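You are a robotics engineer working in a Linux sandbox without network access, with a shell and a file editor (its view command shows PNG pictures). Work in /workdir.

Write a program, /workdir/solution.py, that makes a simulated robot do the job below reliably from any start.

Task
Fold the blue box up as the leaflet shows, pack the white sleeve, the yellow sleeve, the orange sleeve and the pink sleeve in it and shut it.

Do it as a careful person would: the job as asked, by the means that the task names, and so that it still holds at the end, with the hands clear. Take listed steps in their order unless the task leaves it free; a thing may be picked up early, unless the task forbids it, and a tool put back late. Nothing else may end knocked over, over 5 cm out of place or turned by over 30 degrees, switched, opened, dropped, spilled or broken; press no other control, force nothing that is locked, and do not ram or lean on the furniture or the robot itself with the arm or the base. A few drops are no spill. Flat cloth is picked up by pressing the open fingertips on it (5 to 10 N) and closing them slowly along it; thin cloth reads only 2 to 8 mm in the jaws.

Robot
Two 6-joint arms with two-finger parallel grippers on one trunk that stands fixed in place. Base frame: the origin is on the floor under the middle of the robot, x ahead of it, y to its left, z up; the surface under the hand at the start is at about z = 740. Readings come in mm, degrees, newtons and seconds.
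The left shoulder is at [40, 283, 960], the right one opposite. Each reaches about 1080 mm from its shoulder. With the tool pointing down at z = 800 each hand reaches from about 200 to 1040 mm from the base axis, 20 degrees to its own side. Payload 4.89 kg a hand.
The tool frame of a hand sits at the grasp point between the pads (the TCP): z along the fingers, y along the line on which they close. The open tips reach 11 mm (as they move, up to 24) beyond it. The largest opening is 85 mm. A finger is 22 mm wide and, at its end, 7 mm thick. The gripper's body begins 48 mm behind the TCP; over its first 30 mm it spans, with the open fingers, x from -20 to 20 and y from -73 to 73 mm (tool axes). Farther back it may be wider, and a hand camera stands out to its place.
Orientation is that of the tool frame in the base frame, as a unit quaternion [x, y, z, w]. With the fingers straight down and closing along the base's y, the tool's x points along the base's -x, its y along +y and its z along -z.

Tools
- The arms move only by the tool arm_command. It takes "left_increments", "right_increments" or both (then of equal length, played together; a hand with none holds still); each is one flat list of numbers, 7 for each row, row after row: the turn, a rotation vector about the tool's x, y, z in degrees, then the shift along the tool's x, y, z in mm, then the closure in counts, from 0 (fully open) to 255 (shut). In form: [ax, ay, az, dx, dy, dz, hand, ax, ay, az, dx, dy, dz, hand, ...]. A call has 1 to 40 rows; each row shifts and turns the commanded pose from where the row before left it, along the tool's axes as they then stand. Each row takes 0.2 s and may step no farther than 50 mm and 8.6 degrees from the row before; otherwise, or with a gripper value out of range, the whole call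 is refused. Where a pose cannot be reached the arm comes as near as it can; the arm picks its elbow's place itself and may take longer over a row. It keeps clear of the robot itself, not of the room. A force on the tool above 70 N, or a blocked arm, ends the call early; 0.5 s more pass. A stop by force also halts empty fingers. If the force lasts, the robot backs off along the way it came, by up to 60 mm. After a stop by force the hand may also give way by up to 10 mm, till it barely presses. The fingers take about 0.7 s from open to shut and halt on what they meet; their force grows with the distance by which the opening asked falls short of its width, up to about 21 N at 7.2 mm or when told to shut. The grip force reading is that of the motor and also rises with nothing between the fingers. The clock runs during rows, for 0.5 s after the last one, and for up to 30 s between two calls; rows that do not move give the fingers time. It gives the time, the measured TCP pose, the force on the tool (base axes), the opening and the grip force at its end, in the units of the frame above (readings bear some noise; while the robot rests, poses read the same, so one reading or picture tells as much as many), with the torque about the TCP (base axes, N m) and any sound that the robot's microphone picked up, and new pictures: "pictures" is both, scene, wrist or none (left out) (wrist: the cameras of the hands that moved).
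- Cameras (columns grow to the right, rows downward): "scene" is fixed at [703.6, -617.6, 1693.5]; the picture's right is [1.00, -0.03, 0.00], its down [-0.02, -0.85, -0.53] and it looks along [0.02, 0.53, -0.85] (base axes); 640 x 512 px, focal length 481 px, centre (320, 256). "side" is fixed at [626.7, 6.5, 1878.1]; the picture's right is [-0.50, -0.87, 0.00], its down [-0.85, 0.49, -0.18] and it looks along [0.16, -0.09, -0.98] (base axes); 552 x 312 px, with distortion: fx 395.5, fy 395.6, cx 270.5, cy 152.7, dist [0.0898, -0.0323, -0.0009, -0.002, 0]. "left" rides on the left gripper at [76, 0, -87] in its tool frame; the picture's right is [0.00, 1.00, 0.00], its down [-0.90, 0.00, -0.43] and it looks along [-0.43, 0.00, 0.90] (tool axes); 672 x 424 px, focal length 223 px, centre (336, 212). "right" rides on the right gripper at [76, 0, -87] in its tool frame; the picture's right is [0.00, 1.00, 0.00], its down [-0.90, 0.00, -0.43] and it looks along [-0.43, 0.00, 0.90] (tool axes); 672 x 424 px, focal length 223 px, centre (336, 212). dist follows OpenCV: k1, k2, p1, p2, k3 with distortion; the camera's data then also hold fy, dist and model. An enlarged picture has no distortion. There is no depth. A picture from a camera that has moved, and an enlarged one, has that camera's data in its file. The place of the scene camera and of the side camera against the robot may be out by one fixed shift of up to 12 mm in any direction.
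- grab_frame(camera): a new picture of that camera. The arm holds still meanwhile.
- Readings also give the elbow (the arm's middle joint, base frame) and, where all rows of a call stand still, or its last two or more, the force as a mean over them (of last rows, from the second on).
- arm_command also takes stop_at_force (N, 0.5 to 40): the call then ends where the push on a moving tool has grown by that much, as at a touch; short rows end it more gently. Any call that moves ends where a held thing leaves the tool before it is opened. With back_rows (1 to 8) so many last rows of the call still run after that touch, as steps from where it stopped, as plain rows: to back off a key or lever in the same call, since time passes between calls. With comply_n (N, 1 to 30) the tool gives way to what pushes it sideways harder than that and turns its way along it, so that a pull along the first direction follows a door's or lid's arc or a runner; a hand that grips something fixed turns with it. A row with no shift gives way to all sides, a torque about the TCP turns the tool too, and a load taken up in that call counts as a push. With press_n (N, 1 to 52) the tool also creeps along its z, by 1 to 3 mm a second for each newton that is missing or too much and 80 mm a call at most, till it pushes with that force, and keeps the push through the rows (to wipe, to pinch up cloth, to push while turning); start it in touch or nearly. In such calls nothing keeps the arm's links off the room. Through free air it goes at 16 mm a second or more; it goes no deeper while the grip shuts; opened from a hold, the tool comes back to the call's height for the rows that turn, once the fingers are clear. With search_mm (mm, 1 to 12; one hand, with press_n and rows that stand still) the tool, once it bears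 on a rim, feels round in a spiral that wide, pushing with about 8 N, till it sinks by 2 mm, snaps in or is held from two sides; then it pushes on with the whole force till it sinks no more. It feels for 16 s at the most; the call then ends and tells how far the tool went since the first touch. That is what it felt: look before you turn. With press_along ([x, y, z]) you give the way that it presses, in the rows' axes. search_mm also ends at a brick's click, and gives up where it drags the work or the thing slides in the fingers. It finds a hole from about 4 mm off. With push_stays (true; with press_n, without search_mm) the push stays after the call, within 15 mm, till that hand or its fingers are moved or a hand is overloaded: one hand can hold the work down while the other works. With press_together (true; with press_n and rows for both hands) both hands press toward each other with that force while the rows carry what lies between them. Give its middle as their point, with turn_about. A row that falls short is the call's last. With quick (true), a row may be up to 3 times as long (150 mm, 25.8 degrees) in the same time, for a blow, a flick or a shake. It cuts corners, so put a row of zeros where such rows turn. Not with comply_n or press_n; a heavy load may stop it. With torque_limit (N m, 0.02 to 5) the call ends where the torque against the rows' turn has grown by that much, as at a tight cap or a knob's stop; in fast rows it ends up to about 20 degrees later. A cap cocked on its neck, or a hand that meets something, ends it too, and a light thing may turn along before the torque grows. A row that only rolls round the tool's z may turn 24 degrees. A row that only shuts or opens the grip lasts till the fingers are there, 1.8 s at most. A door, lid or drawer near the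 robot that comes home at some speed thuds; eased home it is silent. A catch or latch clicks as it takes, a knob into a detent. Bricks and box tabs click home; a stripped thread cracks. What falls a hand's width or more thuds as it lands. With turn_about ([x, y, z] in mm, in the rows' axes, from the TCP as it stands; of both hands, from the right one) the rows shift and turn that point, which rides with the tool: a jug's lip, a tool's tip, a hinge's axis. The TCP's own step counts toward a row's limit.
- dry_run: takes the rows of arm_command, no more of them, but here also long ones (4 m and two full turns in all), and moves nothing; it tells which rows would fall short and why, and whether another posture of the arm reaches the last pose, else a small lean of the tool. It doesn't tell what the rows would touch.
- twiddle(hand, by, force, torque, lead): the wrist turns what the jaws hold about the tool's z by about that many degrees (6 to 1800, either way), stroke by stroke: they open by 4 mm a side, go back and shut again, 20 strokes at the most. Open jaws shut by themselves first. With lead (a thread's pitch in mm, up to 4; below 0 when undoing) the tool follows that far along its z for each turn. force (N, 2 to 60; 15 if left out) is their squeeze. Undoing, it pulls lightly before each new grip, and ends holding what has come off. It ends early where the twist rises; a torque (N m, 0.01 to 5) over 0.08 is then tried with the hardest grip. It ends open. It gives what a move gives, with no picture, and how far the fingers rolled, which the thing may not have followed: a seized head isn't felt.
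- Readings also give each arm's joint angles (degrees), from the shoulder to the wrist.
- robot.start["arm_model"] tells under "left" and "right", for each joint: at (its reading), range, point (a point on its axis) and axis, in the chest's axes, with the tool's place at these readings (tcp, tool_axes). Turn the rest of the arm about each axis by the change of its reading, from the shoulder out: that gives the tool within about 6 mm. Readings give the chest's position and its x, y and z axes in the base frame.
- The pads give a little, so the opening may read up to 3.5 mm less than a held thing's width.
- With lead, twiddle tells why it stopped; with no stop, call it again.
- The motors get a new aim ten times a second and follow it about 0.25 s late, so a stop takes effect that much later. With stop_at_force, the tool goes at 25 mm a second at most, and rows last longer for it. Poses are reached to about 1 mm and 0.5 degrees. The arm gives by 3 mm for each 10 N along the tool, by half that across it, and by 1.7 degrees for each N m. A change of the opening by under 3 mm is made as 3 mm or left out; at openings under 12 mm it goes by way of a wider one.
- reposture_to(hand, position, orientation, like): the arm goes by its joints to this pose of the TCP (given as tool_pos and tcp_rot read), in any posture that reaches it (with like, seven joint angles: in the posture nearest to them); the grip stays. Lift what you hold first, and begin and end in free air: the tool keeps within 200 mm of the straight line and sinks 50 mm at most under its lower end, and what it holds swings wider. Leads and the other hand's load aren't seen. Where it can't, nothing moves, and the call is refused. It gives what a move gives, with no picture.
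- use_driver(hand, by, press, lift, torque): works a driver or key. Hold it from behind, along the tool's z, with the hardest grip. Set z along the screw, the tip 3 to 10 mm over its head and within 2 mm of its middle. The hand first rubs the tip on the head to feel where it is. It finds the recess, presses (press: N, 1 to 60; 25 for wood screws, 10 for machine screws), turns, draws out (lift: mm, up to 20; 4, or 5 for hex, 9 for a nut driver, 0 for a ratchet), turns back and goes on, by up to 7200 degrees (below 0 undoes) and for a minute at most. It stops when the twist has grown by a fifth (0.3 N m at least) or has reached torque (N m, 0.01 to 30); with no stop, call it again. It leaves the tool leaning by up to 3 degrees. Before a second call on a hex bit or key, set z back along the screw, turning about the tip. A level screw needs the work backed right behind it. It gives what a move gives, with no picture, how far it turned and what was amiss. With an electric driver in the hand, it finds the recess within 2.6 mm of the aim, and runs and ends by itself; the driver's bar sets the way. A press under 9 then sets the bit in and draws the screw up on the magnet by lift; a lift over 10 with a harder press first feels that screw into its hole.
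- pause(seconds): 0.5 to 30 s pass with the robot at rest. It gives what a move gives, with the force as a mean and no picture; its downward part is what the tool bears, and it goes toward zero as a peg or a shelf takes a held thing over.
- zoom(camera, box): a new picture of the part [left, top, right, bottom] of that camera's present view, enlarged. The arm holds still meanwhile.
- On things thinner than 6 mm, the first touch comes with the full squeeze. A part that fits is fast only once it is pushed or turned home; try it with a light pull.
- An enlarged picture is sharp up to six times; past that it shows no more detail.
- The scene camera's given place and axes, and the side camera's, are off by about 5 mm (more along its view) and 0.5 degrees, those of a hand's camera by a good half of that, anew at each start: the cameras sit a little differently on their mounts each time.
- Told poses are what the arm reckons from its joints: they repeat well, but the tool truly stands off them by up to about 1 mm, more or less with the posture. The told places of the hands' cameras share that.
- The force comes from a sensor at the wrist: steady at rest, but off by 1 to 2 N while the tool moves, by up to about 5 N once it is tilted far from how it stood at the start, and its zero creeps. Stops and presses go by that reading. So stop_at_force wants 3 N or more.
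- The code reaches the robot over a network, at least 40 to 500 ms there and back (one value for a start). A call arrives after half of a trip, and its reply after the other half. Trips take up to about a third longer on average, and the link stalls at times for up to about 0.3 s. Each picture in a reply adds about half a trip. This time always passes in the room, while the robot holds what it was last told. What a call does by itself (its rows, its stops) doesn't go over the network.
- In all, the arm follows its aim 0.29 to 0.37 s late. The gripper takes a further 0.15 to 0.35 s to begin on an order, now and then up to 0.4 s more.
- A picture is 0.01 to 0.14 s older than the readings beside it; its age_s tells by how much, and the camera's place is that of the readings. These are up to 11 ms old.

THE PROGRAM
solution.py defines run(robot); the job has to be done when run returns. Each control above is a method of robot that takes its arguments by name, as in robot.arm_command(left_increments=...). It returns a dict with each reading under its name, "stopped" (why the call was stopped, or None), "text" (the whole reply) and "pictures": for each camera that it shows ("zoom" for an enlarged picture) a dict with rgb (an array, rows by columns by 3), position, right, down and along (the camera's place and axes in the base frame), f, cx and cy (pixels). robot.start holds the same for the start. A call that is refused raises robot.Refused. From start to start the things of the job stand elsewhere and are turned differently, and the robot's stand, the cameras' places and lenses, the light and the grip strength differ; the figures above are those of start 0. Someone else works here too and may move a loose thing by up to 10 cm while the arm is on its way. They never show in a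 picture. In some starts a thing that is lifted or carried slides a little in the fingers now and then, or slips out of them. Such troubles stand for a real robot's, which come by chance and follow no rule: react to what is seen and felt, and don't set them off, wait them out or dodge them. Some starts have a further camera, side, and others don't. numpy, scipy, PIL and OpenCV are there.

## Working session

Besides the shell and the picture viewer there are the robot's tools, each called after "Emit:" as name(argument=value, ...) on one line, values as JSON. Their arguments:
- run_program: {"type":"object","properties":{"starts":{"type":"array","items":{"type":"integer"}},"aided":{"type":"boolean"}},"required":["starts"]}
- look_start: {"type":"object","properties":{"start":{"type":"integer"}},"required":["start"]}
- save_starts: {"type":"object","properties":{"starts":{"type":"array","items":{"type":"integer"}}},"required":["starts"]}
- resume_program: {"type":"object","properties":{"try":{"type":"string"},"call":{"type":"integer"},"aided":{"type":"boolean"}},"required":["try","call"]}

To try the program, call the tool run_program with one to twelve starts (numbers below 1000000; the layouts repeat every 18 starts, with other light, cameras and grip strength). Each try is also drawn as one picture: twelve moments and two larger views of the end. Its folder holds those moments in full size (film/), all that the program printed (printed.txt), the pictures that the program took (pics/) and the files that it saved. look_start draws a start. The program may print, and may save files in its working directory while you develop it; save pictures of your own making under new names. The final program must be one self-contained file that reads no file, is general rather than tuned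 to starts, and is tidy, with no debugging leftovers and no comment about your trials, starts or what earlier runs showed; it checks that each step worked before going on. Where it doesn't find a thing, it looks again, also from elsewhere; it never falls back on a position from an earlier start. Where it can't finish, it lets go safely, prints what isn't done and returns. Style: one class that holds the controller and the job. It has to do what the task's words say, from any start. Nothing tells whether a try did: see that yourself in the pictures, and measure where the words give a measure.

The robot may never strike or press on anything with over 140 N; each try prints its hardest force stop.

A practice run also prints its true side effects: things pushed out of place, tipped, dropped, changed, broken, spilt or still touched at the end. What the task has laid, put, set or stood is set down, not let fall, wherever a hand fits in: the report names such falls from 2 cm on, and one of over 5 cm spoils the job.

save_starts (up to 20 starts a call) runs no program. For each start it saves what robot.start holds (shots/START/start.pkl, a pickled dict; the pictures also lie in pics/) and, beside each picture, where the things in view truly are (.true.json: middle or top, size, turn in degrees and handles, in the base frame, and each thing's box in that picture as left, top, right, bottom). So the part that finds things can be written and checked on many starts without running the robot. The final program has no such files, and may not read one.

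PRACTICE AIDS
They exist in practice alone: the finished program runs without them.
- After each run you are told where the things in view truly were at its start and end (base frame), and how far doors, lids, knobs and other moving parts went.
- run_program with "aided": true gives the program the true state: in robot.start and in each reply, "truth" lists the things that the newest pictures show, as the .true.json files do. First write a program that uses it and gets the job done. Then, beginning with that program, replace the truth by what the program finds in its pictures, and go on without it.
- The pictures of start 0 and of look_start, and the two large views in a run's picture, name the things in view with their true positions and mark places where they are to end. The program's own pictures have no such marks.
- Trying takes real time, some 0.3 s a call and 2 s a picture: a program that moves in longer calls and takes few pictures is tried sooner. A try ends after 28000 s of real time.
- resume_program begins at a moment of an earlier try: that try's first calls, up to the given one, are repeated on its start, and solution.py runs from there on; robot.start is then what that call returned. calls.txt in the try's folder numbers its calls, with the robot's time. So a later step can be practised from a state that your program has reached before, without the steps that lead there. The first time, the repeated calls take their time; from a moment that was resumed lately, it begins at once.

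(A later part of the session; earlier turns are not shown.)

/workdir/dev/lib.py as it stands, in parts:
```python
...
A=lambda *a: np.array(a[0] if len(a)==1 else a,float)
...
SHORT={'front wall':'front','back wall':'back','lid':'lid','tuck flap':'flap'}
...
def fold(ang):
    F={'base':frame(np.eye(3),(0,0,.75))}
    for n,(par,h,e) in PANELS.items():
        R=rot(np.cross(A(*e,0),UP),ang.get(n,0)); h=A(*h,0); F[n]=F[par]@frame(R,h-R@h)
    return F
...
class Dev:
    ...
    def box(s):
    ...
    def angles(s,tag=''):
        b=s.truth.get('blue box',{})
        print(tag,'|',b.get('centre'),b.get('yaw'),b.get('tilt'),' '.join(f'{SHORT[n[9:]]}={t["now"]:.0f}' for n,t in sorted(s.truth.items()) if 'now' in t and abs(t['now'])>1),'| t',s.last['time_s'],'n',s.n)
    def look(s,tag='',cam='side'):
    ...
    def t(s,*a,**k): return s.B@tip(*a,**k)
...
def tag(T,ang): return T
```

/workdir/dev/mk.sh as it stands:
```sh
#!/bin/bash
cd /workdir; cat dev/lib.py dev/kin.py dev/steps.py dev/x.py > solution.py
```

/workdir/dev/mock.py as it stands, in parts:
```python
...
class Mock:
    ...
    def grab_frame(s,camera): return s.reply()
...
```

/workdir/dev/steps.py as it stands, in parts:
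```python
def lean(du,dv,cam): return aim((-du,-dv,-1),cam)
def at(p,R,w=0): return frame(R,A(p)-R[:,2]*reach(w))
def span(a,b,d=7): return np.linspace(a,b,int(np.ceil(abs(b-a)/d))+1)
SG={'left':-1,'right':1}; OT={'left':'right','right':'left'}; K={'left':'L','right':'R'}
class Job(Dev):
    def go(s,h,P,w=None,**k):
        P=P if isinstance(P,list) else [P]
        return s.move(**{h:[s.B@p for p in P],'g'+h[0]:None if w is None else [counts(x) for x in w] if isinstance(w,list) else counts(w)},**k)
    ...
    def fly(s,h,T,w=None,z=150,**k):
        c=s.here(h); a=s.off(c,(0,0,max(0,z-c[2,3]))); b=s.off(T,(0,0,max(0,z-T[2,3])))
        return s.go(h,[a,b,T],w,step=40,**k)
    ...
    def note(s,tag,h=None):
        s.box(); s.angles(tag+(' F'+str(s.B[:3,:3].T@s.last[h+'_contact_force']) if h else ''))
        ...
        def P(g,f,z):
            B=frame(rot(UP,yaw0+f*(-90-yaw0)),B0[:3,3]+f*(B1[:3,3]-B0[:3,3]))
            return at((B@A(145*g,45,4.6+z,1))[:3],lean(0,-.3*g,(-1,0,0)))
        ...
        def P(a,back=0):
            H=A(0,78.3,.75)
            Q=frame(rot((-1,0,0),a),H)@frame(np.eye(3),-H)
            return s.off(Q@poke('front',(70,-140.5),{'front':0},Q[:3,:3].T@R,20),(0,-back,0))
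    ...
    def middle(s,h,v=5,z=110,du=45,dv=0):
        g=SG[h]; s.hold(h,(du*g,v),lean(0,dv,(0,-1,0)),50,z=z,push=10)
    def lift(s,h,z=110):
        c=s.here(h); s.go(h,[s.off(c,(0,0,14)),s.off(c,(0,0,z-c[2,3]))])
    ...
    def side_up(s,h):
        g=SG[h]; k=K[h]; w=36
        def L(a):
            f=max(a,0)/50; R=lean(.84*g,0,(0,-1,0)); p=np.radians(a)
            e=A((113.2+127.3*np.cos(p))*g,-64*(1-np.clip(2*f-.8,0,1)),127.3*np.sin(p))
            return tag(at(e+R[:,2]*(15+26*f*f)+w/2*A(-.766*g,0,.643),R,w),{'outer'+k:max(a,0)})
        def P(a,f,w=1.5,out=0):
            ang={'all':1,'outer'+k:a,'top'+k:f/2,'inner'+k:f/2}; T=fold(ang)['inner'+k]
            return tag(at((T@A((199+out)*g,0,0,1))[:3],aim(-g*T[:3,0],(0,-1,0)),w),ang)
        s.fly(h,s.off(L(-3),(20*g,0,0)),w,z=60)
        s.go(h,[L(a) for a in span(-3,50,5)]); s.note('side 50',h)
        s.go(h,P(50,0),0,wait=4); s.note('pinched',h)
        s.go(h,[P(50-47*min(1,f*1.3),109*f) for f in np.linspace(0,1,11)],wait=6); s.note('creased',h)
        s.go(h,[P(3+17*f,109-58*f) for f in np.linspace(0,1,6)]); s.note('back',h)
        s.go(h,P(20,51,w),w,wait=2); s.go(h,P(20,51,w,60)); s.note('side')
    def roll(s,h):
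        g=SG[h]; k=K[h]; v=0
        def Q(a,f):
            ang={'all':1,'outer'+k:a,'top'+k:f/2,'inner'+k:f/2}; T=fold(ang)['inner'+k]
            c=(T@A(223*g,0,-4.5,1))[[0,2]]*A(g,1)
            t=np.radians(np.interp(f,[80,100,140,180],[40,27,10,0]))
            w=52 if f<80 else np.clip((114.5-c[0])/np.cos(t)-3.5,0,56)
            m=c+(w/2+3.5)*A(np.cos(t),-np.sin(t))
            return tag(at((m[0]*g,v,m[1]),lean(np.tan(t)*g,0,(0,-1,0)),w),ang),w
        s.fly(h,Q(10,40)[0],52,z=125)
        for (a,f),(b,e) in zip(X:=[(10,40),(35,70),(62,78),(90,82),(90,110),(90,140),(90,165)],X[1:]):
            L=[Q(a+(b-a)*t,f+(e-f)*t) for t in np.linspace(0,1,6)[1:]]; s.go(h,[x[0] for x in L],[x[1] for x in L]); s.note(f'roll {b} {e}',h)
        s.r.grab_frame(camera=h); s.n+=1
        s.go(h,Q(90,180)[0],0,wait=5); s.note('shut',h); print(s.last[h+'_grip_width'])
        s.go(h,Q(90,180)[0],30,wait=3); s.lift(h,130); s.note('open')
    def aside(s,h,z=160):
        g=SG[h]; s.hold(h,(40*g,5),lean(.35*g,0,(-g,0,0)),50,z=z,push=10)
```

Emit:
resume_program(try="015_start9", call=54, aided=true)

```text
start 9: the program crashed; ended at 193 s after 14 calls; force stops 1, the hardest at 75 N; side effects: dozen box is still touched; dozen box left inner is still touched; picture: runs/017_start9/film.png
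truly, at the start (base frame, mm): blue box middle [679.0, 78.0, 741.0], turned -73.0 degrees; white sleeve middle [864.0, 447.0, 762.0], turned -123.0 degrees; blue box inside top [683.0, 79.0, 742.0], turned -73.0 degrees; yellow sleeve middle [688.0, 434.0, 762.0], turned -12.0 degrees; orange sleeve middle [734.0, -260.0, 762.0], turned -132.0 degrees; pink sleeve middle [576.0, -350.0, 762.0], turned -8.0 degrees; blue box right front ear middle [618.0, -93.0, 741.0], turned to -0.0 degrees (shut 90.0, open 0.0); blue box front wall middle [574.0, 47.0, 741.0], turned to 0.0 degrees (shut 90.0, open 0.0); blue box left inner wall middle [619.0, 280.0, 741.0], turned to 0.0 degrees (shut 90.0, open 0.0); blue box right wall top middle [730.0, -92.0, 741.0], turned to 0.0 degrees (shut 90.0, open 0.0); blue box right outer wall middle [720.0, -60.0, 741.0], turned to 0.0 degrees (shut 90.0, open 0.0); blue box right inner wall middle [739.0, -124.0, 741.0], turned to 0.0 degrees (shut 90.0, open 0.0); blue box left wall top middle [628.0, 249.0, 741.0], turned to 0.0 degrees (shut 90.0, open 0.0); blue box left front ear middle [533.0, 188.0, 741.0], turned to -0.0 degrees (shut 90.0, open 0.0); blue box left outer wall middle [638.0, 217.0, 741.0], turned to 0.0 degrees (shut 90.0, open 0.0); blue box left back ear middle [740.0, 250.0, 741.0], turned to 0.0 degrees (shut 90.0, open 0.0)
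truly, at the end (base frame, mm): blue box middle [524.0, 90.0, 741.0], turned -88.0 degrees; white sleeve middle [864.0, 447.0, 762.0], turned -123.0 degrees; blue box inside top [528.0, 90.0, 742.0], turned -88.0 degrees; yellow sleeve middle [688.0, 434.0, 762.0], turned -12.0 degrees; orange sleeve middle [734.0, -260.0, 762.0], turned -132.0 degrees; pink sleeve middle [576.0, -350.0, 762.0], turned -8.0 degrees; blue box left wall top middle [520.0, 195.0, 805.0], turned to 10.4 degrees (shut 90.0, open 0.0); blue box left inner wall middle [521.0, 164.0, 806.0], turned to 75.6 degrees (shut 90.0, open 0.0); blue box left outer wall middle [520.0, 200.0, 772.0], turned to 96.6 degrees (shut 90.0, open 0.0); blue box left back ear middle [575.0, 185.0, 776.0], turned to 121.1 degrees (shut 90.0, open 0.0); blue box left front ear middle [466.0, 180.0, 776.0], turned to 121.2 degrees (shut 90.0, open 0.0); blue box right back ear middle [578.0, -22.0, 777.0], turned to 84.4 degrees (shut 90.0, open 0.0); blue box right front ear middle [479.0, -26.0, 777.0], turned to 84.5 degrees (shut 90.0, open 0.0); blue box back wall middle [609.0, 93.0, 771.0], turned to 78.6 degrees (shut 90.0, open 0.0); blue box right outer wall middle [530.0, -54.0, 741.0], turned to 0.2 degrees (shut 90.0, open 0.0); blue box front wall middle [440.0, 87.0, 771.0], turned to 78.6 degrees (shut 90.0, open 0.0)
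truly, parts that move: blue box right front ear turns from 90 (shut) to 0 (open) degrees: -0 at the start, -13.4 to 156.6 on the way, 84.5 at the end; blue box front wall turns from 90 (shut) to 0 (open) degrees: 0 at the start, 0 to 144.6 on the way, 78.6 at the end; blue box left inner wall turns from 90 (shut) to 0 (open) degrees: 0 at the start, -0.3 to 94.2 on the way, 75.6 at the end; blue box right wall top turns from 90 (shut) to 0 (open) degrees: 0 at the start, 0 to 0.6 on the way, 0.5 at the end; blue box right outer wall turns from 90 (shut) to 0 (open) degrees: 0 at the start, 0 to 0.5 on the way, 0.2 at the end; blue box right inner wall turns from 90 (shut) to 0 (open) degrees: 0 at the start, 0 to 0 on the way, -0 at the end; blue box left wall top turns from 90 (shut) to 0 (open) degrees: 0 at the start, -0.5 to 16.9 on the way, 10.4 at the end; blue box left front ear turns from 90 (shut) to 0 (open) degrees: -0 at the start, -13.4 to 157.9 on the way, 121.2 at the end
[-2.3  2.1 -0.4] | [523.0, 88.0, 741.0] -88.0 0 back=68 front=74 bearL=84 fearL=85 innerL=47 outerL=21 topL=3 bearR=84 fearR=85 | t 176.0 n 5
side | [523.0, 88.0, 741.0] -88.0 0 back=68 front=74 fearL=85 innerL=48 outerL=20 topL=3 bearR=84 fearR=85 | t 178.7 n 7
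roll 35 70 F[-1.3  3.2 -0.9] | [523.0, 88.0, 741.0] -88.0 0 back=68 front=74 bearL=84 fearL=85 innerL=62 outerL=37 topL=4 bearR=84 fearR=85 | t 182.7 n 9
roll 62 78 F[-2.5  2.2  1.9] | [523.0, 88.0, 741.0] -88.0 0 back=68 front=74 bearL=84 fearL=85 innerL=81 outerL=40 topL=8 bearR=84 fearR=85 | t 184.5 n 10
roll 90 82 F[ 2.1  2.9 10.2] | [523.0, 88.0, 741.0] -88.0 0 back=72 front=75 bearL=108 fearL=100 innerL=72 outerL=90 topL=7 bearR=84 fearR=85 | t 187.0 n 11
roll 90 110 F[-2.1 -4.2 29.3] | [523.0, 88.0, 741.0] -88.0 0 back=76 front=76 bearL=119 fearL=120 innerL=66 outerL=98 topL=14 bearR=84 fearR=85 | t 188.8 n 12
roll 90 140 F[  3.7 -12.9  63.6] | [523.0, 88.0, 741.0] -88.0 0 back=78 front=78 bearL=122 fearL=122 innerL=66 outerL=98 topL=17 bearR=84 fearR=85 | t 191.3 n 13
   ! 192.5 stops so far: 1, the hardest at 75 N
   ! 192.5 stopped in row 4 (left hand): the force on the tool passed its limit at 75 N (the readings are from after the stop); the commanded pose is now the measured one
Traceback (most recent call last):
  File "solution.py", line 261, in run
    s=Job(robot); s.box(); s.side_up('left'); s.roll('left')
                                              ~~~~~~^^^^^^^^
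  File "solution.py", line 254, in roll
    L=[Q(a+(b-a)*t,f+(e-f)*t) for t in np.linspace(0,1,6)[1:]]; s.go(h,[x[0] for x in L],[x[1] for x in L]); s.note(f'roll {b} {e}',h)
                                                                ~~~~^^^^^^^^^^^^^^^^^^^^^^^^^^^^^^^^^^^^^^^
  File "solution.py", line 155, in go
    return s.move(**{h:[s.B@p for p in P],'g'+h[0]:None if w is None else [counts(x) for x in w] if isinstance(w,list) else counts(w)},**k)
           ~~~~~~^^^^^^^^^^^^^^^^^^^^^^^^^^^^^^^^^^^^^^^^^^^^^^^^^^^^^^^^^^^^^^^^^^^^^^^^^^^^^^^^^^^^^^^^^^^^^^^^^^^^^^^^^^^^^^^^^^^^^^^^^^
  File "solution.py", line 109, in move
    if 'passed its limit' in r['stopped']: raise RuntimeError('force stop')
                                           ^^^^^^^^^^^^^^^^^^^^^^^^^^^^^^^^
RuntimeError: force stop
```

```bash
cd /workdir; head -5 runs/017_start9/printed.txt; ls runs/017_start9/film | tr '\n' ' '; tail -14 runs/017_start9/calls.txt | tr '\n' ';'
```

```text
side 50 F[-0.4  4.  -1.2] | [523.0, 88.0, 741.0] -88.0 0 back=68 front=74 bearL=84 fearL=85 innerL=5 outerL=47 topL=6 bearR=84 fearR=85 | t 166.6 n 2
pinched F[-2.1  3.4  1.4] | [523.0, 88.0, 741.0] -88.0 0 back=68 front=74 bearL=84 fearL=85 outerL=50 bearR=84 fearR=85 | t 168.4 n 3
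creased F[-6.8 -1.5  1.3] | [523.0, 88.0, 741.0] -88.0 0 back=68 front=74 bearL=84 fearL=85 innerL=94 outerL=6 topL=13 bearR=84 fearR=85 | t 173.0 n 4
back F[-2.3  2.1 -0.4] | [523.0, 88.0, 741.0] -88.0 0 back=68 front=74 bearL=84 fearL=85 innerL=47 outerL=21 topL=3 bearR=84 fearR=85 | t 176.0 n 5
side | [523.0, 88.0, 741.0] -88.0 0 back=68 front=74 fearL=85 innerL=48 outerL=20 topL=3 bearR=84 fearR=85 | t 178.7 n 7
00_44s.png 01_58s.png 02_64s.png 03_77s.png 04_92s.png 05_105s.png 06_115s.png 07_134s.png 08_150s.png 09_167s.png 10_176s.png 11_193s.png 55 163.4 s arm_command;56 166.6 s arm_command;57 168.4 s arm_command;58 173.0 s arm_command;59 176.0 s arm_command;60 177.4 s arm_command;61 178.7 s arm_command;62 180.9 s arm_command;63 182.7 s arm_command;64 184.5 s arm_command;65 187.0 s arm_command;66 188.8 s arm_command;67 191.3 s arm_command;68 192.5 s arm_command;
```

View /workdir/runs/017_start9/film.png

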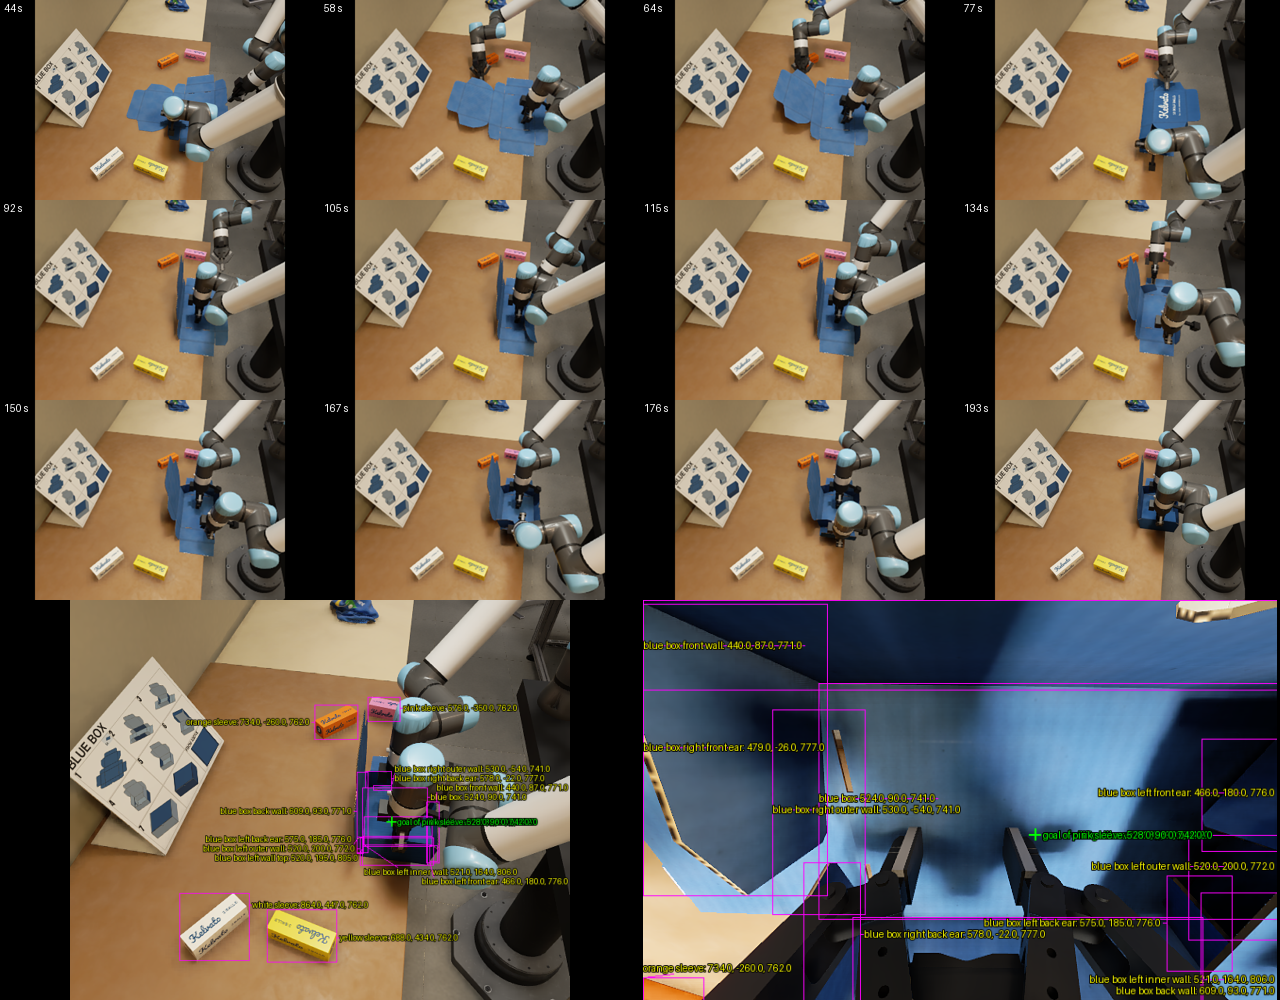

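```bash
cd /workdir && python3 - <<'E'
s=open('dev/steps.py').read()
s=s[:s.index("    def aside")]+'''    def draw_ears(s,h):
        g=SG[h]; R=lean(0,0,(g,0,0))
        s.lift(h,120); s.go(h,at((115*g,-5,100),R,85),85)
        W=[85,85,77,70,63,56,49,42,35,28]; Z=np.interp(W,[28,42,56,70,85],[53,59.5,64.5,68,71]); Z[0]=78
        s.go(h,[at((114*g,5*(w-28)/57,z),R,w) for w,z in zip(W,Z)],W,step=5); s.note('ears drawn',h)
        s.go(h,at((114*g,0,45),R,28),step=3); s.note('ears pressed',h)
'''
s=s.replace("s.note(f'roll {b} {e}',h)","s.note(f'roll {b} {e}',h); assert np.linalg.norm(s.last[h+'_contact_force'])<25")
open('dev/steps.py','w').write(s)
E
cat > dev/x.py <<'E'
def run(robot):
    s=Job(robot); s.box(); s.draw_ears('right'); s.r.grab_frame(camera='right'); s.roll('left')
def mock(s):
    s.middle('right'); s.rest.update(outerL=20,topL=25,innerL=25); s.draw_ears('right'); s.rest.update(front=90,back=90,lid=9); s.roll('left')
REST={'back':68,'front':74,'fearL':85,'fearR':85,'bearL':85,'bearR':85}
E
dev/mk.sh; python3 dev/mock.py 430, | cut -c1-200
```

```text
EDGE 430
   c draw_ears s.go(h,[at((114*g,5*(w-28)/57,z),R,w) for w,z :: r.tip/bearR=-1@w1 r.tip/fearR=0@w4
   c draw_ears s.go(h,at((114*g,0,45),R,28),step=3); s.note( :: r.tip/fearR=0@w0 r.tip/bearR=-1@w0
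   c roll s.fly(h,Q(10,40)[0],52,z=125) :: r.tip/fearR=0@w0 r.tip/bearR=0@w0 r.knuckle/lid=0@w0 r.knuckle/wingR=0@w0 r.palm/flap=6@w0 l.tip/wingL=0@w1
   c roll L=[Q(a+(b-a)*t,f+(e-f)*t) for t in np.linspac :: r.tip/fearR=0@23 r.tip/bearR=0@23 r.knuckle/lid=0@23 r.knuckle/wingR=0@23 r.palm/flap=6@23
   c roll L=[Q(a+(b-a)*t,f+(e-f)*t) for t in np.linspac :: r.tip/fearR=0@36 r.tip/bearR=0@36 r.knuckle/lid=0@36 r.knuckle/wingR=0@36 r.palm/flap=6@36
   c roll L=[Q(a+(b-a)*t,f+(e-f)*t) for t in np.linspac :: r.tip/fearR=0@39 r.tip/bearR=0@39 r.knuckle/lid=0@39 r.knuckle/wingR=0@39 r.palm/flap=6@39 l.tip/fearL=-1@41 l.tip/bearL=-1@41
   c roll L=[Q(a+(b-a)*t,f+(e-f)*t) for t in np.linspac :: l.tip/fearL=-1@44 l.tip/bearL=-1@44 r.tip/fearR=0@44 r.tip/bearR=0@44 r.knuckle/lid=0@44 r.knuckle/wingR=0@44 r.palm/flap=6@44
   c roll L=[Q(a+(b-a)*t,f+(e-f)*t) for t in np.linspac :: l.tip/fearL=-1@58 l.tip/bearL=-1@58 r.tip/fearR=0@58 r.tip/bearR=0@58 r.knuckle/lid=0@58 r.knuckle/wingR=0@58 r.palm/flap=6@58
   c roll L=[Q(a+(b-a)*t,f+(e-f)*t) for t in np.linspac :: l.tip/fearL=-1@72 l.tip/bearL=-1@72 r.tip/fearR=0@72 r.tip/bearR=0@72 r.knuckle/lid=0@72 r.knuckle/wingR=0@72 r.palm/flap=6@72 l.knuckle/oute
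   c roll s.go(h,Q(90,180)[0],0,wait=5); s.note('shut', :: l.tip/fearL=0@90 l.tip/bearL=0@90 l.knuckle/fearL=5@90 l.knuckle/bearL=4@90 l.knuckle/outerL=-1@90 l.knuckle/topL=-1@90 l.knuckle/innerL=0@90
0.0
   c roll s.go(h,Q(90,180)[0],30,wait=3); s.lift(h,130) :: l.palm/flap=5@90 r.tip/fearR=0@90 r.tip/bearR=0@90 r.knuckle/lid=0@90 r.knuckle/wingR=0@90 r.palm/flap=6@90
   c roll s.go(h,Q(90,180)[0],30,wait=3); s.lift(h,130) :: l.tip/outerL=-1@w0 l.tip/topL=0@w0 l.tip/innerL=-1@w0 l.knuckle/topL=4@w0 l.knuckle/innerL=0@w0 l.palm/flap=5@w0 r.tip/fearR=0@w0 r.tip/bearR
time 32.39999999999994
```

Emit:
resume_program(try="017_start9", call=61, aided=true)

```text
start 9: the program ran to its end; ended at 219 s after 16 calls; force stops 0; side effects: dozen box flap is still touched; dozen box right front ear is still touched; dozen box right back ear is still touched; picture: runs/018_start9/film.png
truly, at the start (base frame, mm): blue box middle [679.0, 78.0, 741.0], turned -73.0 degrees; white sleeve middle [864.0, 447.0, 762.0], turned -123.0 degrees; blue box inside top [683.0, 79.0, 742.0], turned -73.0 degrees; yellow sleeve middle [688.0, 434.0, 762.0], turned -12.0 degrees; orange sleeve middle [734.0, -260.0, 762.0], turned -132.0 degrees; pink sleeve middle [576.0, -350.0, 762.0], turned -8.0 degrees; blue box right front ear middle [618.0, -93.0, 741.0], turned to -0.0 degrees (shut 90.0, open 0.0); blue box front wall middle [574.0, 47.0, 741.0], turned to 0.0 degrees (shut 90.0, open 0.0); blue box left inner wall middle [619.0, 280.0, 741.0], turned to 0.0 degrees (shut 90.0, open 0.0); blue box right wall top middle [730.0, -92.0, 741.0], turned to 0.0 degrees (shut 90.0, open 0.0); blue box right outer wall middle [720.0, -60.0, 741.0], turned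 to 0.0 degrees (shut 90.0, open 0.0); blue box right inner wall middle [739.0, -124.0, 741.0], turned to 0.0 degrees (shut 90.0, open 0.0); blue box left wall top middle [628.0, 249.0, 741.0], turned to 0.0 degrees (shut 90.0, open 0.0); blue box left front ear middle [533.0, 188.0, 741.0], turned to -0.0 degrees (shut 90.0, open 0.0); blue box left outer wall middle [638.0, 217.0, 741.0], turned to 0.0 degrees (shut 90.0, open 0.0); blue box left back ear middle [740.0, 250.0, 741.0], turned to 0.0 degrees (shut 90.0, open 0.0)
truly, at the end (base frame, mm): blue box middle [524.0, 82.0, 741.0], turned -88.0 degrees; white sleeve middle [864.0, 447.0, 762.0], turned -123.0 degrees; blue box inside top [528.0, 82.0, 742.0], turned -88.0 degrees; yellow sleeve middle [688.0, 434.0, 762.0], turned -12.0 degrees; orange sleeve middle [734.0, -260.0, 762.0], turned -132.0 degrees; pink sleeve middle [576.0, -350.0, 762.0], turned -8.0 degrees; blue box right front ear middle [486.0, -30.0, 770.0], turned to 90.1 degrees (shut 90.0, open 0.0); blue box right back ear middle [570.0, -27.0, 770.0], turned to 90.1 degrees (shut 90.0, open 0.0); blue box left lid wing middle [586.0, 213.0, 884.0], turned to 0.2 degrees (shut 90.0, open 0.0); blue box right outer wall middle [529.0, -62.0, 741.0], turned to 0.1 degrees (shut 90.0, open 0.0); blue box right wall top middle [530.0, -96.0, 741.0], turned to 0.5 degrees (shut 90.0, open 0.0); blue box right lid wing middle [596.0, -44.0, 884.0], turned to -0.4 degrees (shut 90.0, open 0.0); blue box left back ear middle [562.0, 196.0, 770.0], turned to 87.7 degrees (shut 90.0, open 0.0); blue box left front ear middle [478.0, 193.0, 770.0], turned to 87.7 degrees (shut 90.0, open 0.0); blue box right inner wall middle [532.0, -129.0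, 741.0], turned to -0.0 degrees (shut 90.0, open 0.0); blue box left inner wall middle [517.0, 277.0, 770.0], turned to 56.3 degrees (shut 90.0, open 0.0)
truly, parts that move: blue box right front ear turns from 90 (shut) to 0 (open) degrees: -0 at the start, -0 to 90.1 on the way, 90.1 at the end; blue box front wall turns from 90 (shut) to 0 (open) degrees: 0 at the start, 0 to 73.5 on the way, 73.5 at the end; blue box left inner wall turns from 90 (shut) to 0 (open) degrees: 0 at the start, -0.3 to 104 on the way, 56.3 at the end; blue box right wall top turns from 90 (shut) to 0 (open) degrees: 0 at the start, 0 to 0.6 on the way, 0.5 at the end; blue box right outer wall turns from 90 (shut) to 0 (open) degrees: 0 at the start, 0 to 0.7 on the way, 0.1 at the end; blue box right inner wall turns from 90 (shut) to 0 (open) degrees: 0 at the start, 0 to 0 on the way, -0 at the end; blue box left wall top turns from 90 (shut) to 0 (open) degrees: 0 at the start, -0.5 to 13.3 on the way, 1.3 at the end; blue box left front ear turns from 90 (shut) to 0 (open) degrees: -0 at the start, -0 to 87.7 on the way, 87.7 at the end
ears drawn F[ 0.6 -0.4  8.9] | [523.0, 88.0, 741.0] -88.0 0 innerL=48 topL=2 bearR=85 fearR=85 | t 198.5 n 3
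ears pressed F[ 0.6  1.  14.4] | [523.0, 88.0, 741.0] -88.0 0 innerL=48 topL=2 bearR=85 fearR=85 | t 200.7 n 4
roll 35 70 F[-0.8  3.1 -0.6] | [523.0, 88.0, 741.0] -88.0 0 bearL=84 fearL=85 innerL=61 topL=4 bearR=85 fearR=85 | t 204.9 n 6
roll 62 78 F[-1.7  3.5 -0.4] | [523.0, 88.0, 742.0] -88.0 1 bearL=84 fearL=85 innerL=104 outerL=3 topL=11 bearR=85 fearR=85 | t 206.7 n 7
roll 90 82 F[-4.8  4.3  2. ] | [523.0, 88.0, 741.0] -88.0 0 bearL=86 fearL=86 innerL=56 topL=1 bearR=85 fearR=85 | t 208.5 n 8
roll 90 110 F[-3.1  2.4 -0.2] | [523.0, 87.0, 741.0] -88.0 0 bearL=86 fearL=86 innerL=56 topL=1 bearR=85 fearR=85 | t 210.4 n 9
roll 90 140 F[ 0.2  1.  -0.8] | [523.0, 85.0, 741.0] -88.0 0 bearL=87 fearL=87 innerL=56 outerL=1 topL=1 bearR=87 fearR=87 | t 212.2 n 10
roll 90 165 F[-0.2  0.1 -0.3] | [524.0, 85.0, 741.0] -88.0 0 bearL=88 fearL=88 innerL=56 outerL=2 topL=1 bearR=88 fearR=88 | t 214.0 n 11
shut F[-0.5 -0.4  2.2] | [524.0, 82.0, 741.0] -88.0 0 bearL=88 fearL=88 innerL=56 outerL=2 topL=1 bearR=90 fearR=90 | t 216.1 n 13
2.5
open | [524.0, 82.0, 741.0] -88.0 0 bearL=88 fearL=88 innerL=56 bearR=90 fearR=90 | t 219.3 n 15
```

```bash
cd /workdir; head -4 runs/018_start9/printed.txt
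```

```text
ears drawn F[ 0.6 -0.4  8.9] | [523.0, 88.0, 741.0] -88.0 0 innerL=48 topL=2 bearR=85 fearR=85 | t 198.5 n 3
ears pressed F[ 0.6  1.  14.4] | [523.0, 88.0, 741.0] -88.0 0 innerL=48 topL=2 bearR=85 fearR=85 | t 200.7 n 4
roll 35 70 F[-0.8  3.1 -0.6] | [523.0, 88.0, 741.0] -88.0 0 bearL=84 fearL=85 innerL=61 topL=4 bearR=85 fearR=85 | t 204.9 n 6
roll 62 78 F[-1.7  3.5 -0.4] | [523.0, 88.0, 742.0] -88.0 1 bearL=84 fearL=85 innerL=104 outerL=3 topL=11 bearR=85 fearR=85 | t 206.7 n 7
```

```bash
cd /workdir && python3 - <<'E'
s=open('dev/steps.py').read()
a=s.index("        s.go(h,[P(50-47*min"); b=s.index("    def roll")
s=s[:a]+'''        s.go(h,[P(a,0) for a in span(50,102)],wait=3); s.note('outer',h)
        s.go(h,[P(102-91*f,102*f) for f in np.linspace(0,1,13)],wait=4); s.note('creased',h)
        s.go(h,[P(11+31*f,102-54*f) for f in np.linspace(0,1,6)]); s.note('back',h)
        s.go(h,P(42,48,w),w,wait=2); s.go(h,P(42,48,w,60)); s.note('side')
'''+s[b:]
s=s.replace("s.fly(h,Q(10,40)[0],52,z=125)","s.fly(h,Q(30,40)[0],52,z=140)").replace("X:=[(10,40),(35,70),(62,78),(90,82)","X:=[(30,40),(55,62),(72,76),(90,84)").replace("T@A(223*g,0,-4.5,1)","T@A(220*g,0,-4.5,1)")
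s=s.replace("w=52 if f<80 else","w=48 if f<80 else")
s=s.replace("s.lift(h,120); s.go(h,at((115*g,-5,100),R,85),85)","s.lift(h,120); s.go(h,at((115*g,-5,100),R,85),85,turn=8.5)")
open('dev/steps.py','w').write(s)
E
cat > dev/x.py <<'E'
def run(robot):
    s=Job(robot); s.box(); s.side_up('left'); s.draw_ears('right'); s.roll('left')
def mock(s):
    s.middle('right'); s.side_up('left'); s.rest.update(outerL=45,topL=25,innerL=25); s.draw_ears('right'); s.rest.update(front=90,back=90,lid=9); s.roll('left')
REST={'back':68,'front':74,'fearL':85,'fearR':85,'bearL':85,'bearR':85}
E
python3 - <<'E'
s=open('/workdir/dev/lib.py').read()
s=s.replace('''' '.join(f'{SHORT[n[9:]]}={t["now"]:.0f}' for n,t in sorted(s.truth.items()) if 'now' in t and abs(t['now'])>1)''','''' '.join(f'{SHORT[n[9:]]}={t["now"]:.0f}' for n,t in sorted(s.truth.items()) if 'now' in t and (abs(t['now'])>1 or 'outer' in n))''')
open('/workdir/dev/lib.py','w').write(s)
E
dev/mk.sh; python3 dev/mock.py 430, | grep "?\|side_up" | cut -c1-200
```

```text
   ? side_up s.fly(h,s.off(L(-3),(20*g,0,0)),w,z=60) {'left palm table': 14}
   c side_up s.go(h,[L(a) for a in span(-3,50,5)]); s.note :: l.knuckle/innerL=2@50
   ? side_up s.go(h,[L(a) for a in span(-3,50,5)]); s.note('side 50',h) {'left palm table': 14}
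   c side_up s.go(h,P(50,0),0,wait=4); s.note('pinched',h) :: l.knuckle/innerL=0@0
   c side_up s.go(h,[P(a,0) for a in span(50,102)],wait=3) :: l.knuckle/innerL=1@0
   ? side_up s.go(h,[P(a,0) for a in span(50,102)],wait=3); s.note('outer',h) {"gap ('palm', 'w3')": 8}
   c side_up s.go(h,[P(102-91*f,102*f) for f in np.linspac :: l.knuckle/innerL=-1@30
   ? side_up s.go(h,[P(102-91*f,102*f) for f in np.linspace(0,1,13)],wait=4); s.not {"gap ('palm', 'w3')": 8}
   c side_up s.go(h,[P(11+31*f,102-54*f) for f in np.linsp :: l.knuckle/innerL=-1@51
   c side_up s.go(h,P(42,48,w),w,wait=2); s.go(h,P(42,48,w :: l.knuckle/innerL=-1@24
   c side_up s.go(h,P(42,48,w),w,wait=2); s.go(h,P(42,48,w :: l.knuckle/innerL=-1@24
```

```bash
cd /workdir && sed -i 's/span(50,102)/span(50,99)/; s/P(102-91\*f,102\*f)/P(99-88*f,102*f)/' dev/steps.py && dev/mk.sh
```

```text
(no output)
```

Emit:
resume_program(try="015_start9", call=54, aided=true)

```text
start 9: the program crashed; ended at 214 s after 18 calls; force stops 1, the hardest at 93 N; side effects: dozen box left inner is still touched; picture: runs/019_start9/film.png
truly, at the start (base frame, mm): blue box middle [679.0, 78.0, 741.0], turned -73.0 degrees; white sleeve middle [864.0, 447.0, 762.0], turned -123.0 degrees; blue box inside top [683.0, 79.0, 742.0], turned -73.0 degrees; yellow sleeve middle [688.0, 434.0, 762.0], turned -12.0 degrees; orange sleeve middle [734.0, -260.0, 762.0], turned -132.0 degrees; pink sleeve middle [576.0, -350.0, 762.0], turned -8.0 degrees; blue box right front ear middle [618.0, -93.0, 741.0], turned to -0.0 degrees (shut 90.0, open 0.0); blue box front wall middle [574.0, 47.0, 741.0], turned to 0.0 degrees (shut 90.0, open 0.0); blue box left inner wall middle [619.0, 280.0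, 741.0], turned to 0.0 degrees (shut 90.0, open 0.0); blue box right wall top middle [730.0, -92.0, 741.0], turned to 0.0 degrees (shut 90.0, open 0.0); blue box right outer wall middle [720.0, -60.0, 741.0], turned to 0.0 degrees (shut 90.0, open 0.0); blue box right inner wall middle [739.0, -124.0, 741.0], turned to 0.0 degrees (shut 90.0, open 0.0); blue box left wall top middle [628.0, 249.0, 741.0], turned to 0.0 degrees (shut 90.0, open 0.0); blue box left front ear middle [533.0, 188.0, 741.0], turned to -0.0 degrees (shut 90.0, open 0.0); blue box left outer wall middle [638.0, 217.0, 741.0], turned to 0.0 degrees (shut 90.0, open 0.0); blue box left back ear middle [740.0, 250.0, 741.0], turned to 0.0 degrees (shut 90.0, open 0.0)
truly, at the end (base frame, mm): blue box middle [538.0, -147.0, 741.0], turned -88.0 degrees; white sleeve middle [864.0, 447.0, 762.0], turned -123.0 degrees; blue box inside top [542.0, -147.0, 742.0], turned -88.0 degrees; yellow sleeve middle [688.0, 434.0, 762.0], turned -12.0 degrees; orange sleeve middle [734.0, -260.0, 762.0], turned -132.0 degrees; pink sleeve middle [581.0, -412.0, 762.0], turned 4.0 degrees; blue box left outer wall middle [534.0, -23.0, 770.0], turned to 68.5 degrees (shut 90.0, open 0.0); blue box left wall top middle [534.0, -11.0, 801.0], turned to 4.8 degrees (shut 90.0, open 0.0); blue box left inner wall middle [534.0, -19.0, 833.0], turned to 34.0 degrees (shut 90.0, open 0.0); blue box left front ear middle [485.0, -34.0, 777.0], turned to 84.6 degrees (shut 90.0, open 0.0); blue box left back ear middle [587.0, -32.0, 779.0], turned to 84.6 degrees (shut 90.0, open 0.0); blue box front wall middle [453.0, -150.0, 771.0], turned to 78.5 degrees (shut 90.0, open 0.0); blue box left lid wing middle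 [644.0, -16.0, 881.0], turned to -0.2 degrees (shut 90.0, open 0.0); blue box back wall middle [625.0, -145.0, 771.0], turned to 73.6 degrees (shut 90.0, open 0.0); blue box lid middle [647.0, -144.0, 877.0], turned to 7.0 degrees (shut 90.0, open 0.0); blue box right front ear middle [491.0, -263.0, 777.0], turned to 84.0 degrees (shut 90.0, open 0.0)
truly, parts that move: blue box right front ear turns from 90 (shut) to 0 (open) degrees: -0 at the start, -0 to 84.7 on the way, 84 at the end; blue box front wall turns from 90 (shut) to 0 (open) degrees: 0 at the start, 0 to 80.7 on the way, 78.5 at the end; blue box left inner wall turns from 90 (shut) to 0 (open) degrees: 0 at the start, -0.7 to 82.9 on the way, 34 at the end; blue box right wall top turns from 90 (shut) to 0 (open) degrees: 0 at the start, 0 to 0.6 on the way, 0.5 at the end; blue box right outer wall turns from 90 (shut) to 0 (open) degrees: 0 at the start, 0 to 1.7 on the way, 0.4 at the end; blue box right inner wall turns from 90 (shut) to 0 (open) degrees: 0 at the start, 0 to 0 on the way, -0 at the end; blue box left wall top turns from 90 (shut) to 0 (open) degrees: 0 at the start, -0.5 to 17.4 on the way, 4.8 at the end; blue box left front ear turns from 90 (shut) to 0 (open) degrees: -0 at the start, -0 to 119.4 on the way, 84.6 at the end
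uterR=0 | t 199.0 n 11
ears pressed F[ 1.6  0.1 16.9] | [523.0, 88.0, 741.0] -88.0 0 innerL=41 outerL=37 topL=6 bearR=84 fearR=84 outerR=0 | t 201.1 n 12
roll 55 62 F[-3.8  3.4 -0.4] | [523.0, 88.0, 744.0] -88.0 2 bearL=89 fearL=89 innerL=61 outerL=39 topL=10 bearR=85 fearR=84 outerR=2 | t 205.9 n 14
roll 72 76 F[-0.3  4.  -0.4] | [525.0, 39.0, 741.0] -87.0 0 back=76 front=81 bearL=84 fearL=85 innerL=48 outerL=50 topL=7 bearR=85 fearR=85 outerR=0 | t 208.4 n 15
roll 90 84 F[-0.4  3.2 -0.1] | [537.0, -49.0, 741.0] -84.0 0 back=76 front=81 bearL=84 fearL=85 innerL=45 outerL=46 topL=6 lid=7 fearR=84 | t 210.4 n 16
roll 90 110 F[-11.7   2.7   5. ] | [544.0, -130.0, 741.0] -85.0 0 back=75 front=81 bearL=84 fearL=84 innerL=48 outerL=55 topL=7 lid=7 fearR=84 | t 212.6 n 17
   ! 213.9 left hand out of reach, approached as far as the arm can: row 3 (row 3: the arm would meet the other arm; short by 12.0 mm and 0.0 degrees)
   ! 213.9 stops so far: 1, the hardest at 93 N
   ! 213.9 stopped in row 4 (left hand): the force on the tool passed its limit at 93 N (the readings are from after the stop) (hand on the other arm); the commanded pose is now the measured one
Traceback (most recent call last):
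  File "solution.py", line 266, in run
    s=Job(robot); s.box(); s.side_up('left'); s.draw_ears('right'); s.roll('left')
                                                                    ~~~~~~^^^^^^^^
  File "solution.py", line 255, in roll
    L=[Q(a+(b-a)*t,f+(e-f)*t) for t in np.linspace(0,1,6)[1:]]; s.go(h,[x[0] for x in L],[x[1] for x in L]); s.note(f'roll {b} {e}',h); assert np.linalg.norm(s.last[h+'_contact_force'])<25
                                                                ~~~~^^^^^^^^^^^^^^^^^^^^^^^^^^^^^^^^^^^^^^^
  File "solution.py", line 155, in go
    return s.move(**{h:[s.B@p for p in P],'g'+h[0]:None if w is None else [counts(x) for x in w] if isinstance(w,list) else counts(w)},**k)
           ~~~~~~^^^^^^^^^^^^^^^^^^^^^^^^^^^^^^^^^^^^^^^^^^^^^^^^^^^^^^^^^^^^^^^^^^^^^^^^^^^^^^^^^^^^^^^^^^^^^^^^^^^^^^^^^^^^^^^^^^^^^^^^^^
  File "solution.py", line 109, in move
    if 'passed its limit' in r['stopped']: raise RuntimeError('force stop')
                                           ^^^^^^^^^^^^^^^^^^^^^^^^^^^^^^^^
RuntimeError: force stop
```

```bash
cd /workdir; head -6 runs/019_start9/printed.txt
```

```text
side 50 F[-0.4  4.  -1.2] | [523.0, 88.0, 741.0] -88.0 0 back=68 front=74 bearL=84 fearL=85 innerL=5 outerL=47 topL=6 bearR=84 fearR=85 outerR=0 | t 166.6 n 2
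pinched F[-2.4  3.1  1.6] | [523.0, 88.0, 741.0] -88.0 0 back=68 front=74 bearL=84 fearL=85 outerL=50 bearR=84 fearR=85 outerR=0 | t 168.4 n 3
outer F[-1.7 -0.7  1. ] | [523.0, 88.0, 741.0] -88.0 0 back=68 front=74 bearL=112 fearL=119 outerL=99 topL=1 bearR=84 fearR=85 outerR=0 | t 171.4 n 4
creased F[-2.9 -1.   2.5] | [523.0, 88.0, 741.0] -88.0 0 back=67 front=73 bearL=84 fearL=85 innerL=83 outerL=13 topL=17 bearR=84 fearR=85 outerR=0 | t 175.6 n 5
back F[-3.   0.3  2.2] | [523.0, 88.0, 741.0] -88.0 0 back=67 front=73 bearL=84 fearL=85 innerL=40 outerL=43 topL=6 bearR=84 fearR=85 outerR=0 | t 177.7 n 6
side | [523.0, 88.0, 741.0] -88.0 0 back=67 front=73 fearL=85 innerL=41 outerL=40 topL=6 bearR=84 fearR=85 outerR=0 | t 180.2 n 8
```

```bash
cd /workdir && python3 - <<'E'
s=open('dev/steps.py').read()
a=s.index("    def roll"); b=s.index("    def draw_ears")
s=s[:a]+'''    def claw(s,h,a,f,v=0,out=115.5):
        g=SG[h]; k=K[h]
        ang={'all':1,'outer'+k:a,'top'+k:f*.2 if f<100 else f-80,'inner'+k:f*.8 if f<100 else 80}; T=fold(ang)['inner'+k]
        c=(T@A(220*g,0,-4.5,1))[[0,2]]*A(g,1)
        t=np.radians(np.interp(f,[80,100,140,180],[40,27,10,0]))
        w=np.clip((out+max(0,88-a)*.9-c[0])/np.cos(t)-3.5,0,56)
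        m=c+(w/2+3.5)*A(np.cos(t),-np.sin(t))
        return tag(at((m[0]*g,v,m[1]),lean(np.tan(t)*g,0,(0,-1,0)),w),ang),w
    def roll(s,h,X=[(30,40),(55,60),(74,68),(88,72),(88,80),(88,88),(88,96),(88,104),(88,115),(88,130),(89,150),(90,168)]):
        s.fly(h,s.claw(h,*X[0])[0],s.claw(h,*X[0])[1],z=140); B=s.B.copy()
        for (a,f),(b,e) in zip(X,X[1:]):
            L=[s.claw(h,a+(b-a)*t,f+(e-f)*t) for t in np.linspace(0,1,4)[1:]]; s.go(h,[x[0] for x in L],[x[1] for x in L]); s.note(f'roll {b} {e}',h); s.B=B
            assert np.linalg.norm(s.last[h+'_contact_force'])<20
        s.go(h,s.claw(h,90,180)[0],0,wait=5); s.note('shut',h); print(s.last[h+'_grip_width'])
        s.go(h,s.claw(h,90,180)[0],30,wait=3); s.lift(h,130); s.note('open')
'''+s[b:]
open('dev/steps.py','w').write(s)
E
cat > dev/x.py <<'E'
def run(robot):
    s=Job(robot); s.box()
    try: s.roll('left')
    except AssertionError: s.r.grab_frame(camera='left'); s.r.grab_frame(camera='right')
E
dev/mk.sh
```

```text
(no output)
```

Emit:
resume_program(try="019_start9", call=62, aided=true)

```text
start 9: the program ran to its end; ended at 200 s after 11 calls; force stops 0; side effects: dozen box is still touched; dozen box left inner is still touched; picture: runs/020_start9/film.png
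truly, at the start (base frame, mm): blue box middle [679.0, 78.0, 741.0], turned -73.0 degrees; white sleeve middle [864.0, 447.0, 762.0], turned -123.0 degrees; blue box inside top [683.0, 79.0, 742.0], turned -73.0 degrees; yellow sleeve middle [688.0, 434.0, 762.0], turned -12.0 degrees; orange sleeve middle [734.0, -260.0, 762.0], turned -132.0 degrees; pink sleeve middle [576.0, -350.0, 762.0], turned -8.0 degrees; blue box right front ear middle [618.0, -93.0, 741.0], turned to -0.0 degrees (shut 90.0, open 0.0); blue box front wall middle [574.0, 47.0, 741.0], turned to 0.0 degrees (shut 90.0, open 0.0); blue box left inner wall middle [619.0, 280.0, 741.0], turned to 0.0 degrees (shut 90.0, open 0.0); blue box right wall top middle [730.0, -92.0, 741.0], turned to 0.0 degrees (shut 90.0, open 0.0); blue box right outer wall middle [720.0, -60.0, 741.0], turned to 0.0 degrees (shut 90.0, open 0.0); blue box right inner wall middle [739.0, -124.0, 741.0], turned to 0.0 degrees (shut 90.0, open 0.0); blue box left wall top middle [628.0, 249.0, 741.0], turned to 0.0 degrees (shut 90.0, open 0.0); blue box left front ear middle [533.0, 188.0, 741.0], turned to -0.0 degrees (shut 90.0, open 0.0); blue box left outer wall middle [638.0, 217.0, 741.0], turned to 0.0 degrees (shut 90.0, open 0.0); blue box left back ear middle [740.0, 250.0, 741.0], turned to 0.0 degrees (shut 90.0, open 0.0)
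truly, at the end (base frame, mm): blue box middle [523.0, 88.0, 741.0], turned -88.0 degrees; white sleeve middle [864.0, 447.0, 762.0], turned -123.0 degrees; blue box inside top [527.0, 88.0, 742.0], turned -88.0 degrees; yellow sleeve middle [688.0, 434.0, 762.0], turned -12.0 degrees; orange sleeve middle [734.0, -260.0, 762.0], turned -132.0 degrees; pink sleeve middle [576.0, -350.0, 762.0], turned -8.0 degrees; blue box left wall top middle [519.0, 196.0, 805.0], turned to 14.4 degrees (shut 90.0, open 0.0); blue box left inner wall middle [520.0, 165.0, 807.0], turned to 73.1 degrees (shut 90.0, open 0.0); blue box left outer wall middle [519.0, 199.0, 772.0], turned to 93.5 degrees (shut 90.0, open 0.0); blue box left back ear middle [571.0, 188.0, 777.0], turned to 111.5 degrees (shut 90.0, open 0.0); blue box left front ear middle [469.0, 187.0, 777.0], turned to 105.4 degrees (shut 90.0, open 0.0); blue box right back ear middle [578.0, -24.0, 777.0], turned to 84.5 degrees (shut 90.0, open 0.0); blue box right front ear middle [479.0, -28.0, 777.0], turned to 84.6 degrees (shut 90.0, open 0.0); blue box back wall middle [608.0, 91.0, 771.0], turned to 78.3 degrees (shut 90.0, open 0.0); blue box front wall middle [439.0, 84.0, 771.0], turned to 78.4 degrees (shut 90.0, open 0.0); blue box right outer wall middle [529.0, -56.0, 741.0], turned to 0.0 degrees (shut 90.0, open 0.0)
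truly, parts that move: blue box right front ear turns from 90 (shut) to 0 (open) degrees: -0 at the start, -0 to 84.7 on the way, 84.6 at the end; blue box front wall turns from 90 (shut) to 0 (open) degrees: 0 at the start, 0 to 78.4 on the way, 78.4 at the end; blue box left inner wall turns from 90 (shut) to 0 (open) degrees: 0 at the start, -0.7 to 82.9 on the way, 73.1 at the end; blue box right wall top turns from 90 (shut) to 0 (open) degrees: 0 at the start, 0 to 0.6 on the way, 0.6 at the end; blue box right outer wall turns from 90 (shut) to 0 (open) degrees: 0 at the start, 0 to 0 on the way, 0 at the end; blue box right inner wall turns from 90 (shut) to 0 (open) degrees: 0 at the start, 0 to 0 on the way, 0 at the end; blue box left wall top turns from 90 (shut) to 0 (open) degrees: 0 at the start, -0.5 to 17.4 on the way, 14.4 at the end; blue box left front ear turns from 90 (shut) to 0 (open) degrees: -0 at the start, -0 to 119.4 on the way, 105.4 at the end
roll 55 60 F[-0.5  3.8 -1.1] | [523.0, 88.0, 741.0] -88.0 0 back=67 front=73 bearL=84 fearL=85 innerL=46 outerL=57 topL=7 bearR=84 fearR=85 outerR=0 | t 185.5 n 2
roll 74 68 F[-0.9  4.1  0.3] | [523.0, 88.0, 741.0] -88.0 0 back=67 front=73 bearL=84 fearL=85 innerL=58 outerL=72 topL=9 bearR=84 fearR=85 outerR=0 | t 186.9 n 3
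roll 88 72 F[-1.2  4.1  3.4] | [523.0, 88.0, 741.0] -88.0 0 back=68 front=74 bearL=101 fearL=96 innerL=56 outerL=89 topL=10 bearR=84 fearR=85 outerR=0 | t 189.2 n 4
roll 88 80 F[-0.2  4.3 -0.2] | [523.0, 88.0, 741.0] -88.0 0 back=72 front=75 bearL=105 fearL=100 innerL=58 outerL=93 topL=9 bearR=84 fearR=85 outerR=0 | t 191.5 n 5
roll 88 88 F[0.8 2.6 3.4] | [523.0, 88.0, 741.0] -88.0 0 back=73 front=76 bearL=108 fearL=102 innerL=63 outerL=93 topL=11 bearR=84 fearR=85 outerR=0 | t 193.6 n 6
roll 88 96 F[-0.9  1.3  9.8] | [523.0, 88.0, 741.0] -88.0 0 back=74 front=76 bearL=109 fearL=103 innerL=66 outerL=93 topL=12 bearR=84 fearR=85 outerR=0 | t 195.7 n 7
roll 88 104 F[-2.8 -2.3 16.3] | [523.0, 88.0, 741.0] -88.0 0 back=75 front=77 bearL=110 fearL=104 innerL=66 outerL=94 topL=15 bearR=84 fearR=85 outerR=0 | t 197.1 n 8
roll 88 115 F[-1.8 -3.5 26.2] | [523.0, 88.0, 741.0] -88.0 0 back=78 front=78 bearL=111 fearL=105 innerL=72 outerL=94 topL=14 bearR=84 fearR=85 outerR=0 | t 199.1 n 9
```

```bash
cd /workdir && python3 - <<'E'
s=open('dev/steps.py').read()
s=s.replace("s.fly(h,s.claw(h,*X[0])[0],s.claw(h,*X[0])[1],z=140); B=s.B.copy()","B=s.B.copy()\n        if X[0][0]<50: s.fly(h,s.claw(h,*X[0])[0],s.claw(h,*X[0])[1],z=140)")
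s=s.replace("s.go(h,at((114*g,0,45),R,28),step=3)","s.go(h,at((114*g,0,49),R,28),step=3)")
open('dev/steps.py','w').write(s)
E
cat > dev/x.py <<'E'
def run(robot):
    s=Job(robot); s.box(); s.draw_ears('right'); s.note('claw','left')
    try: s.roll('left',[(88,96),(88,104),(88,115),(88,130),(89,150),(90,168)])
    except AssertionError: pass
    s.r.grab_frame(camera='left'); s.r.grab_frame(camera='right')
E
dev/mk.sh
```

```text
(no output)
```

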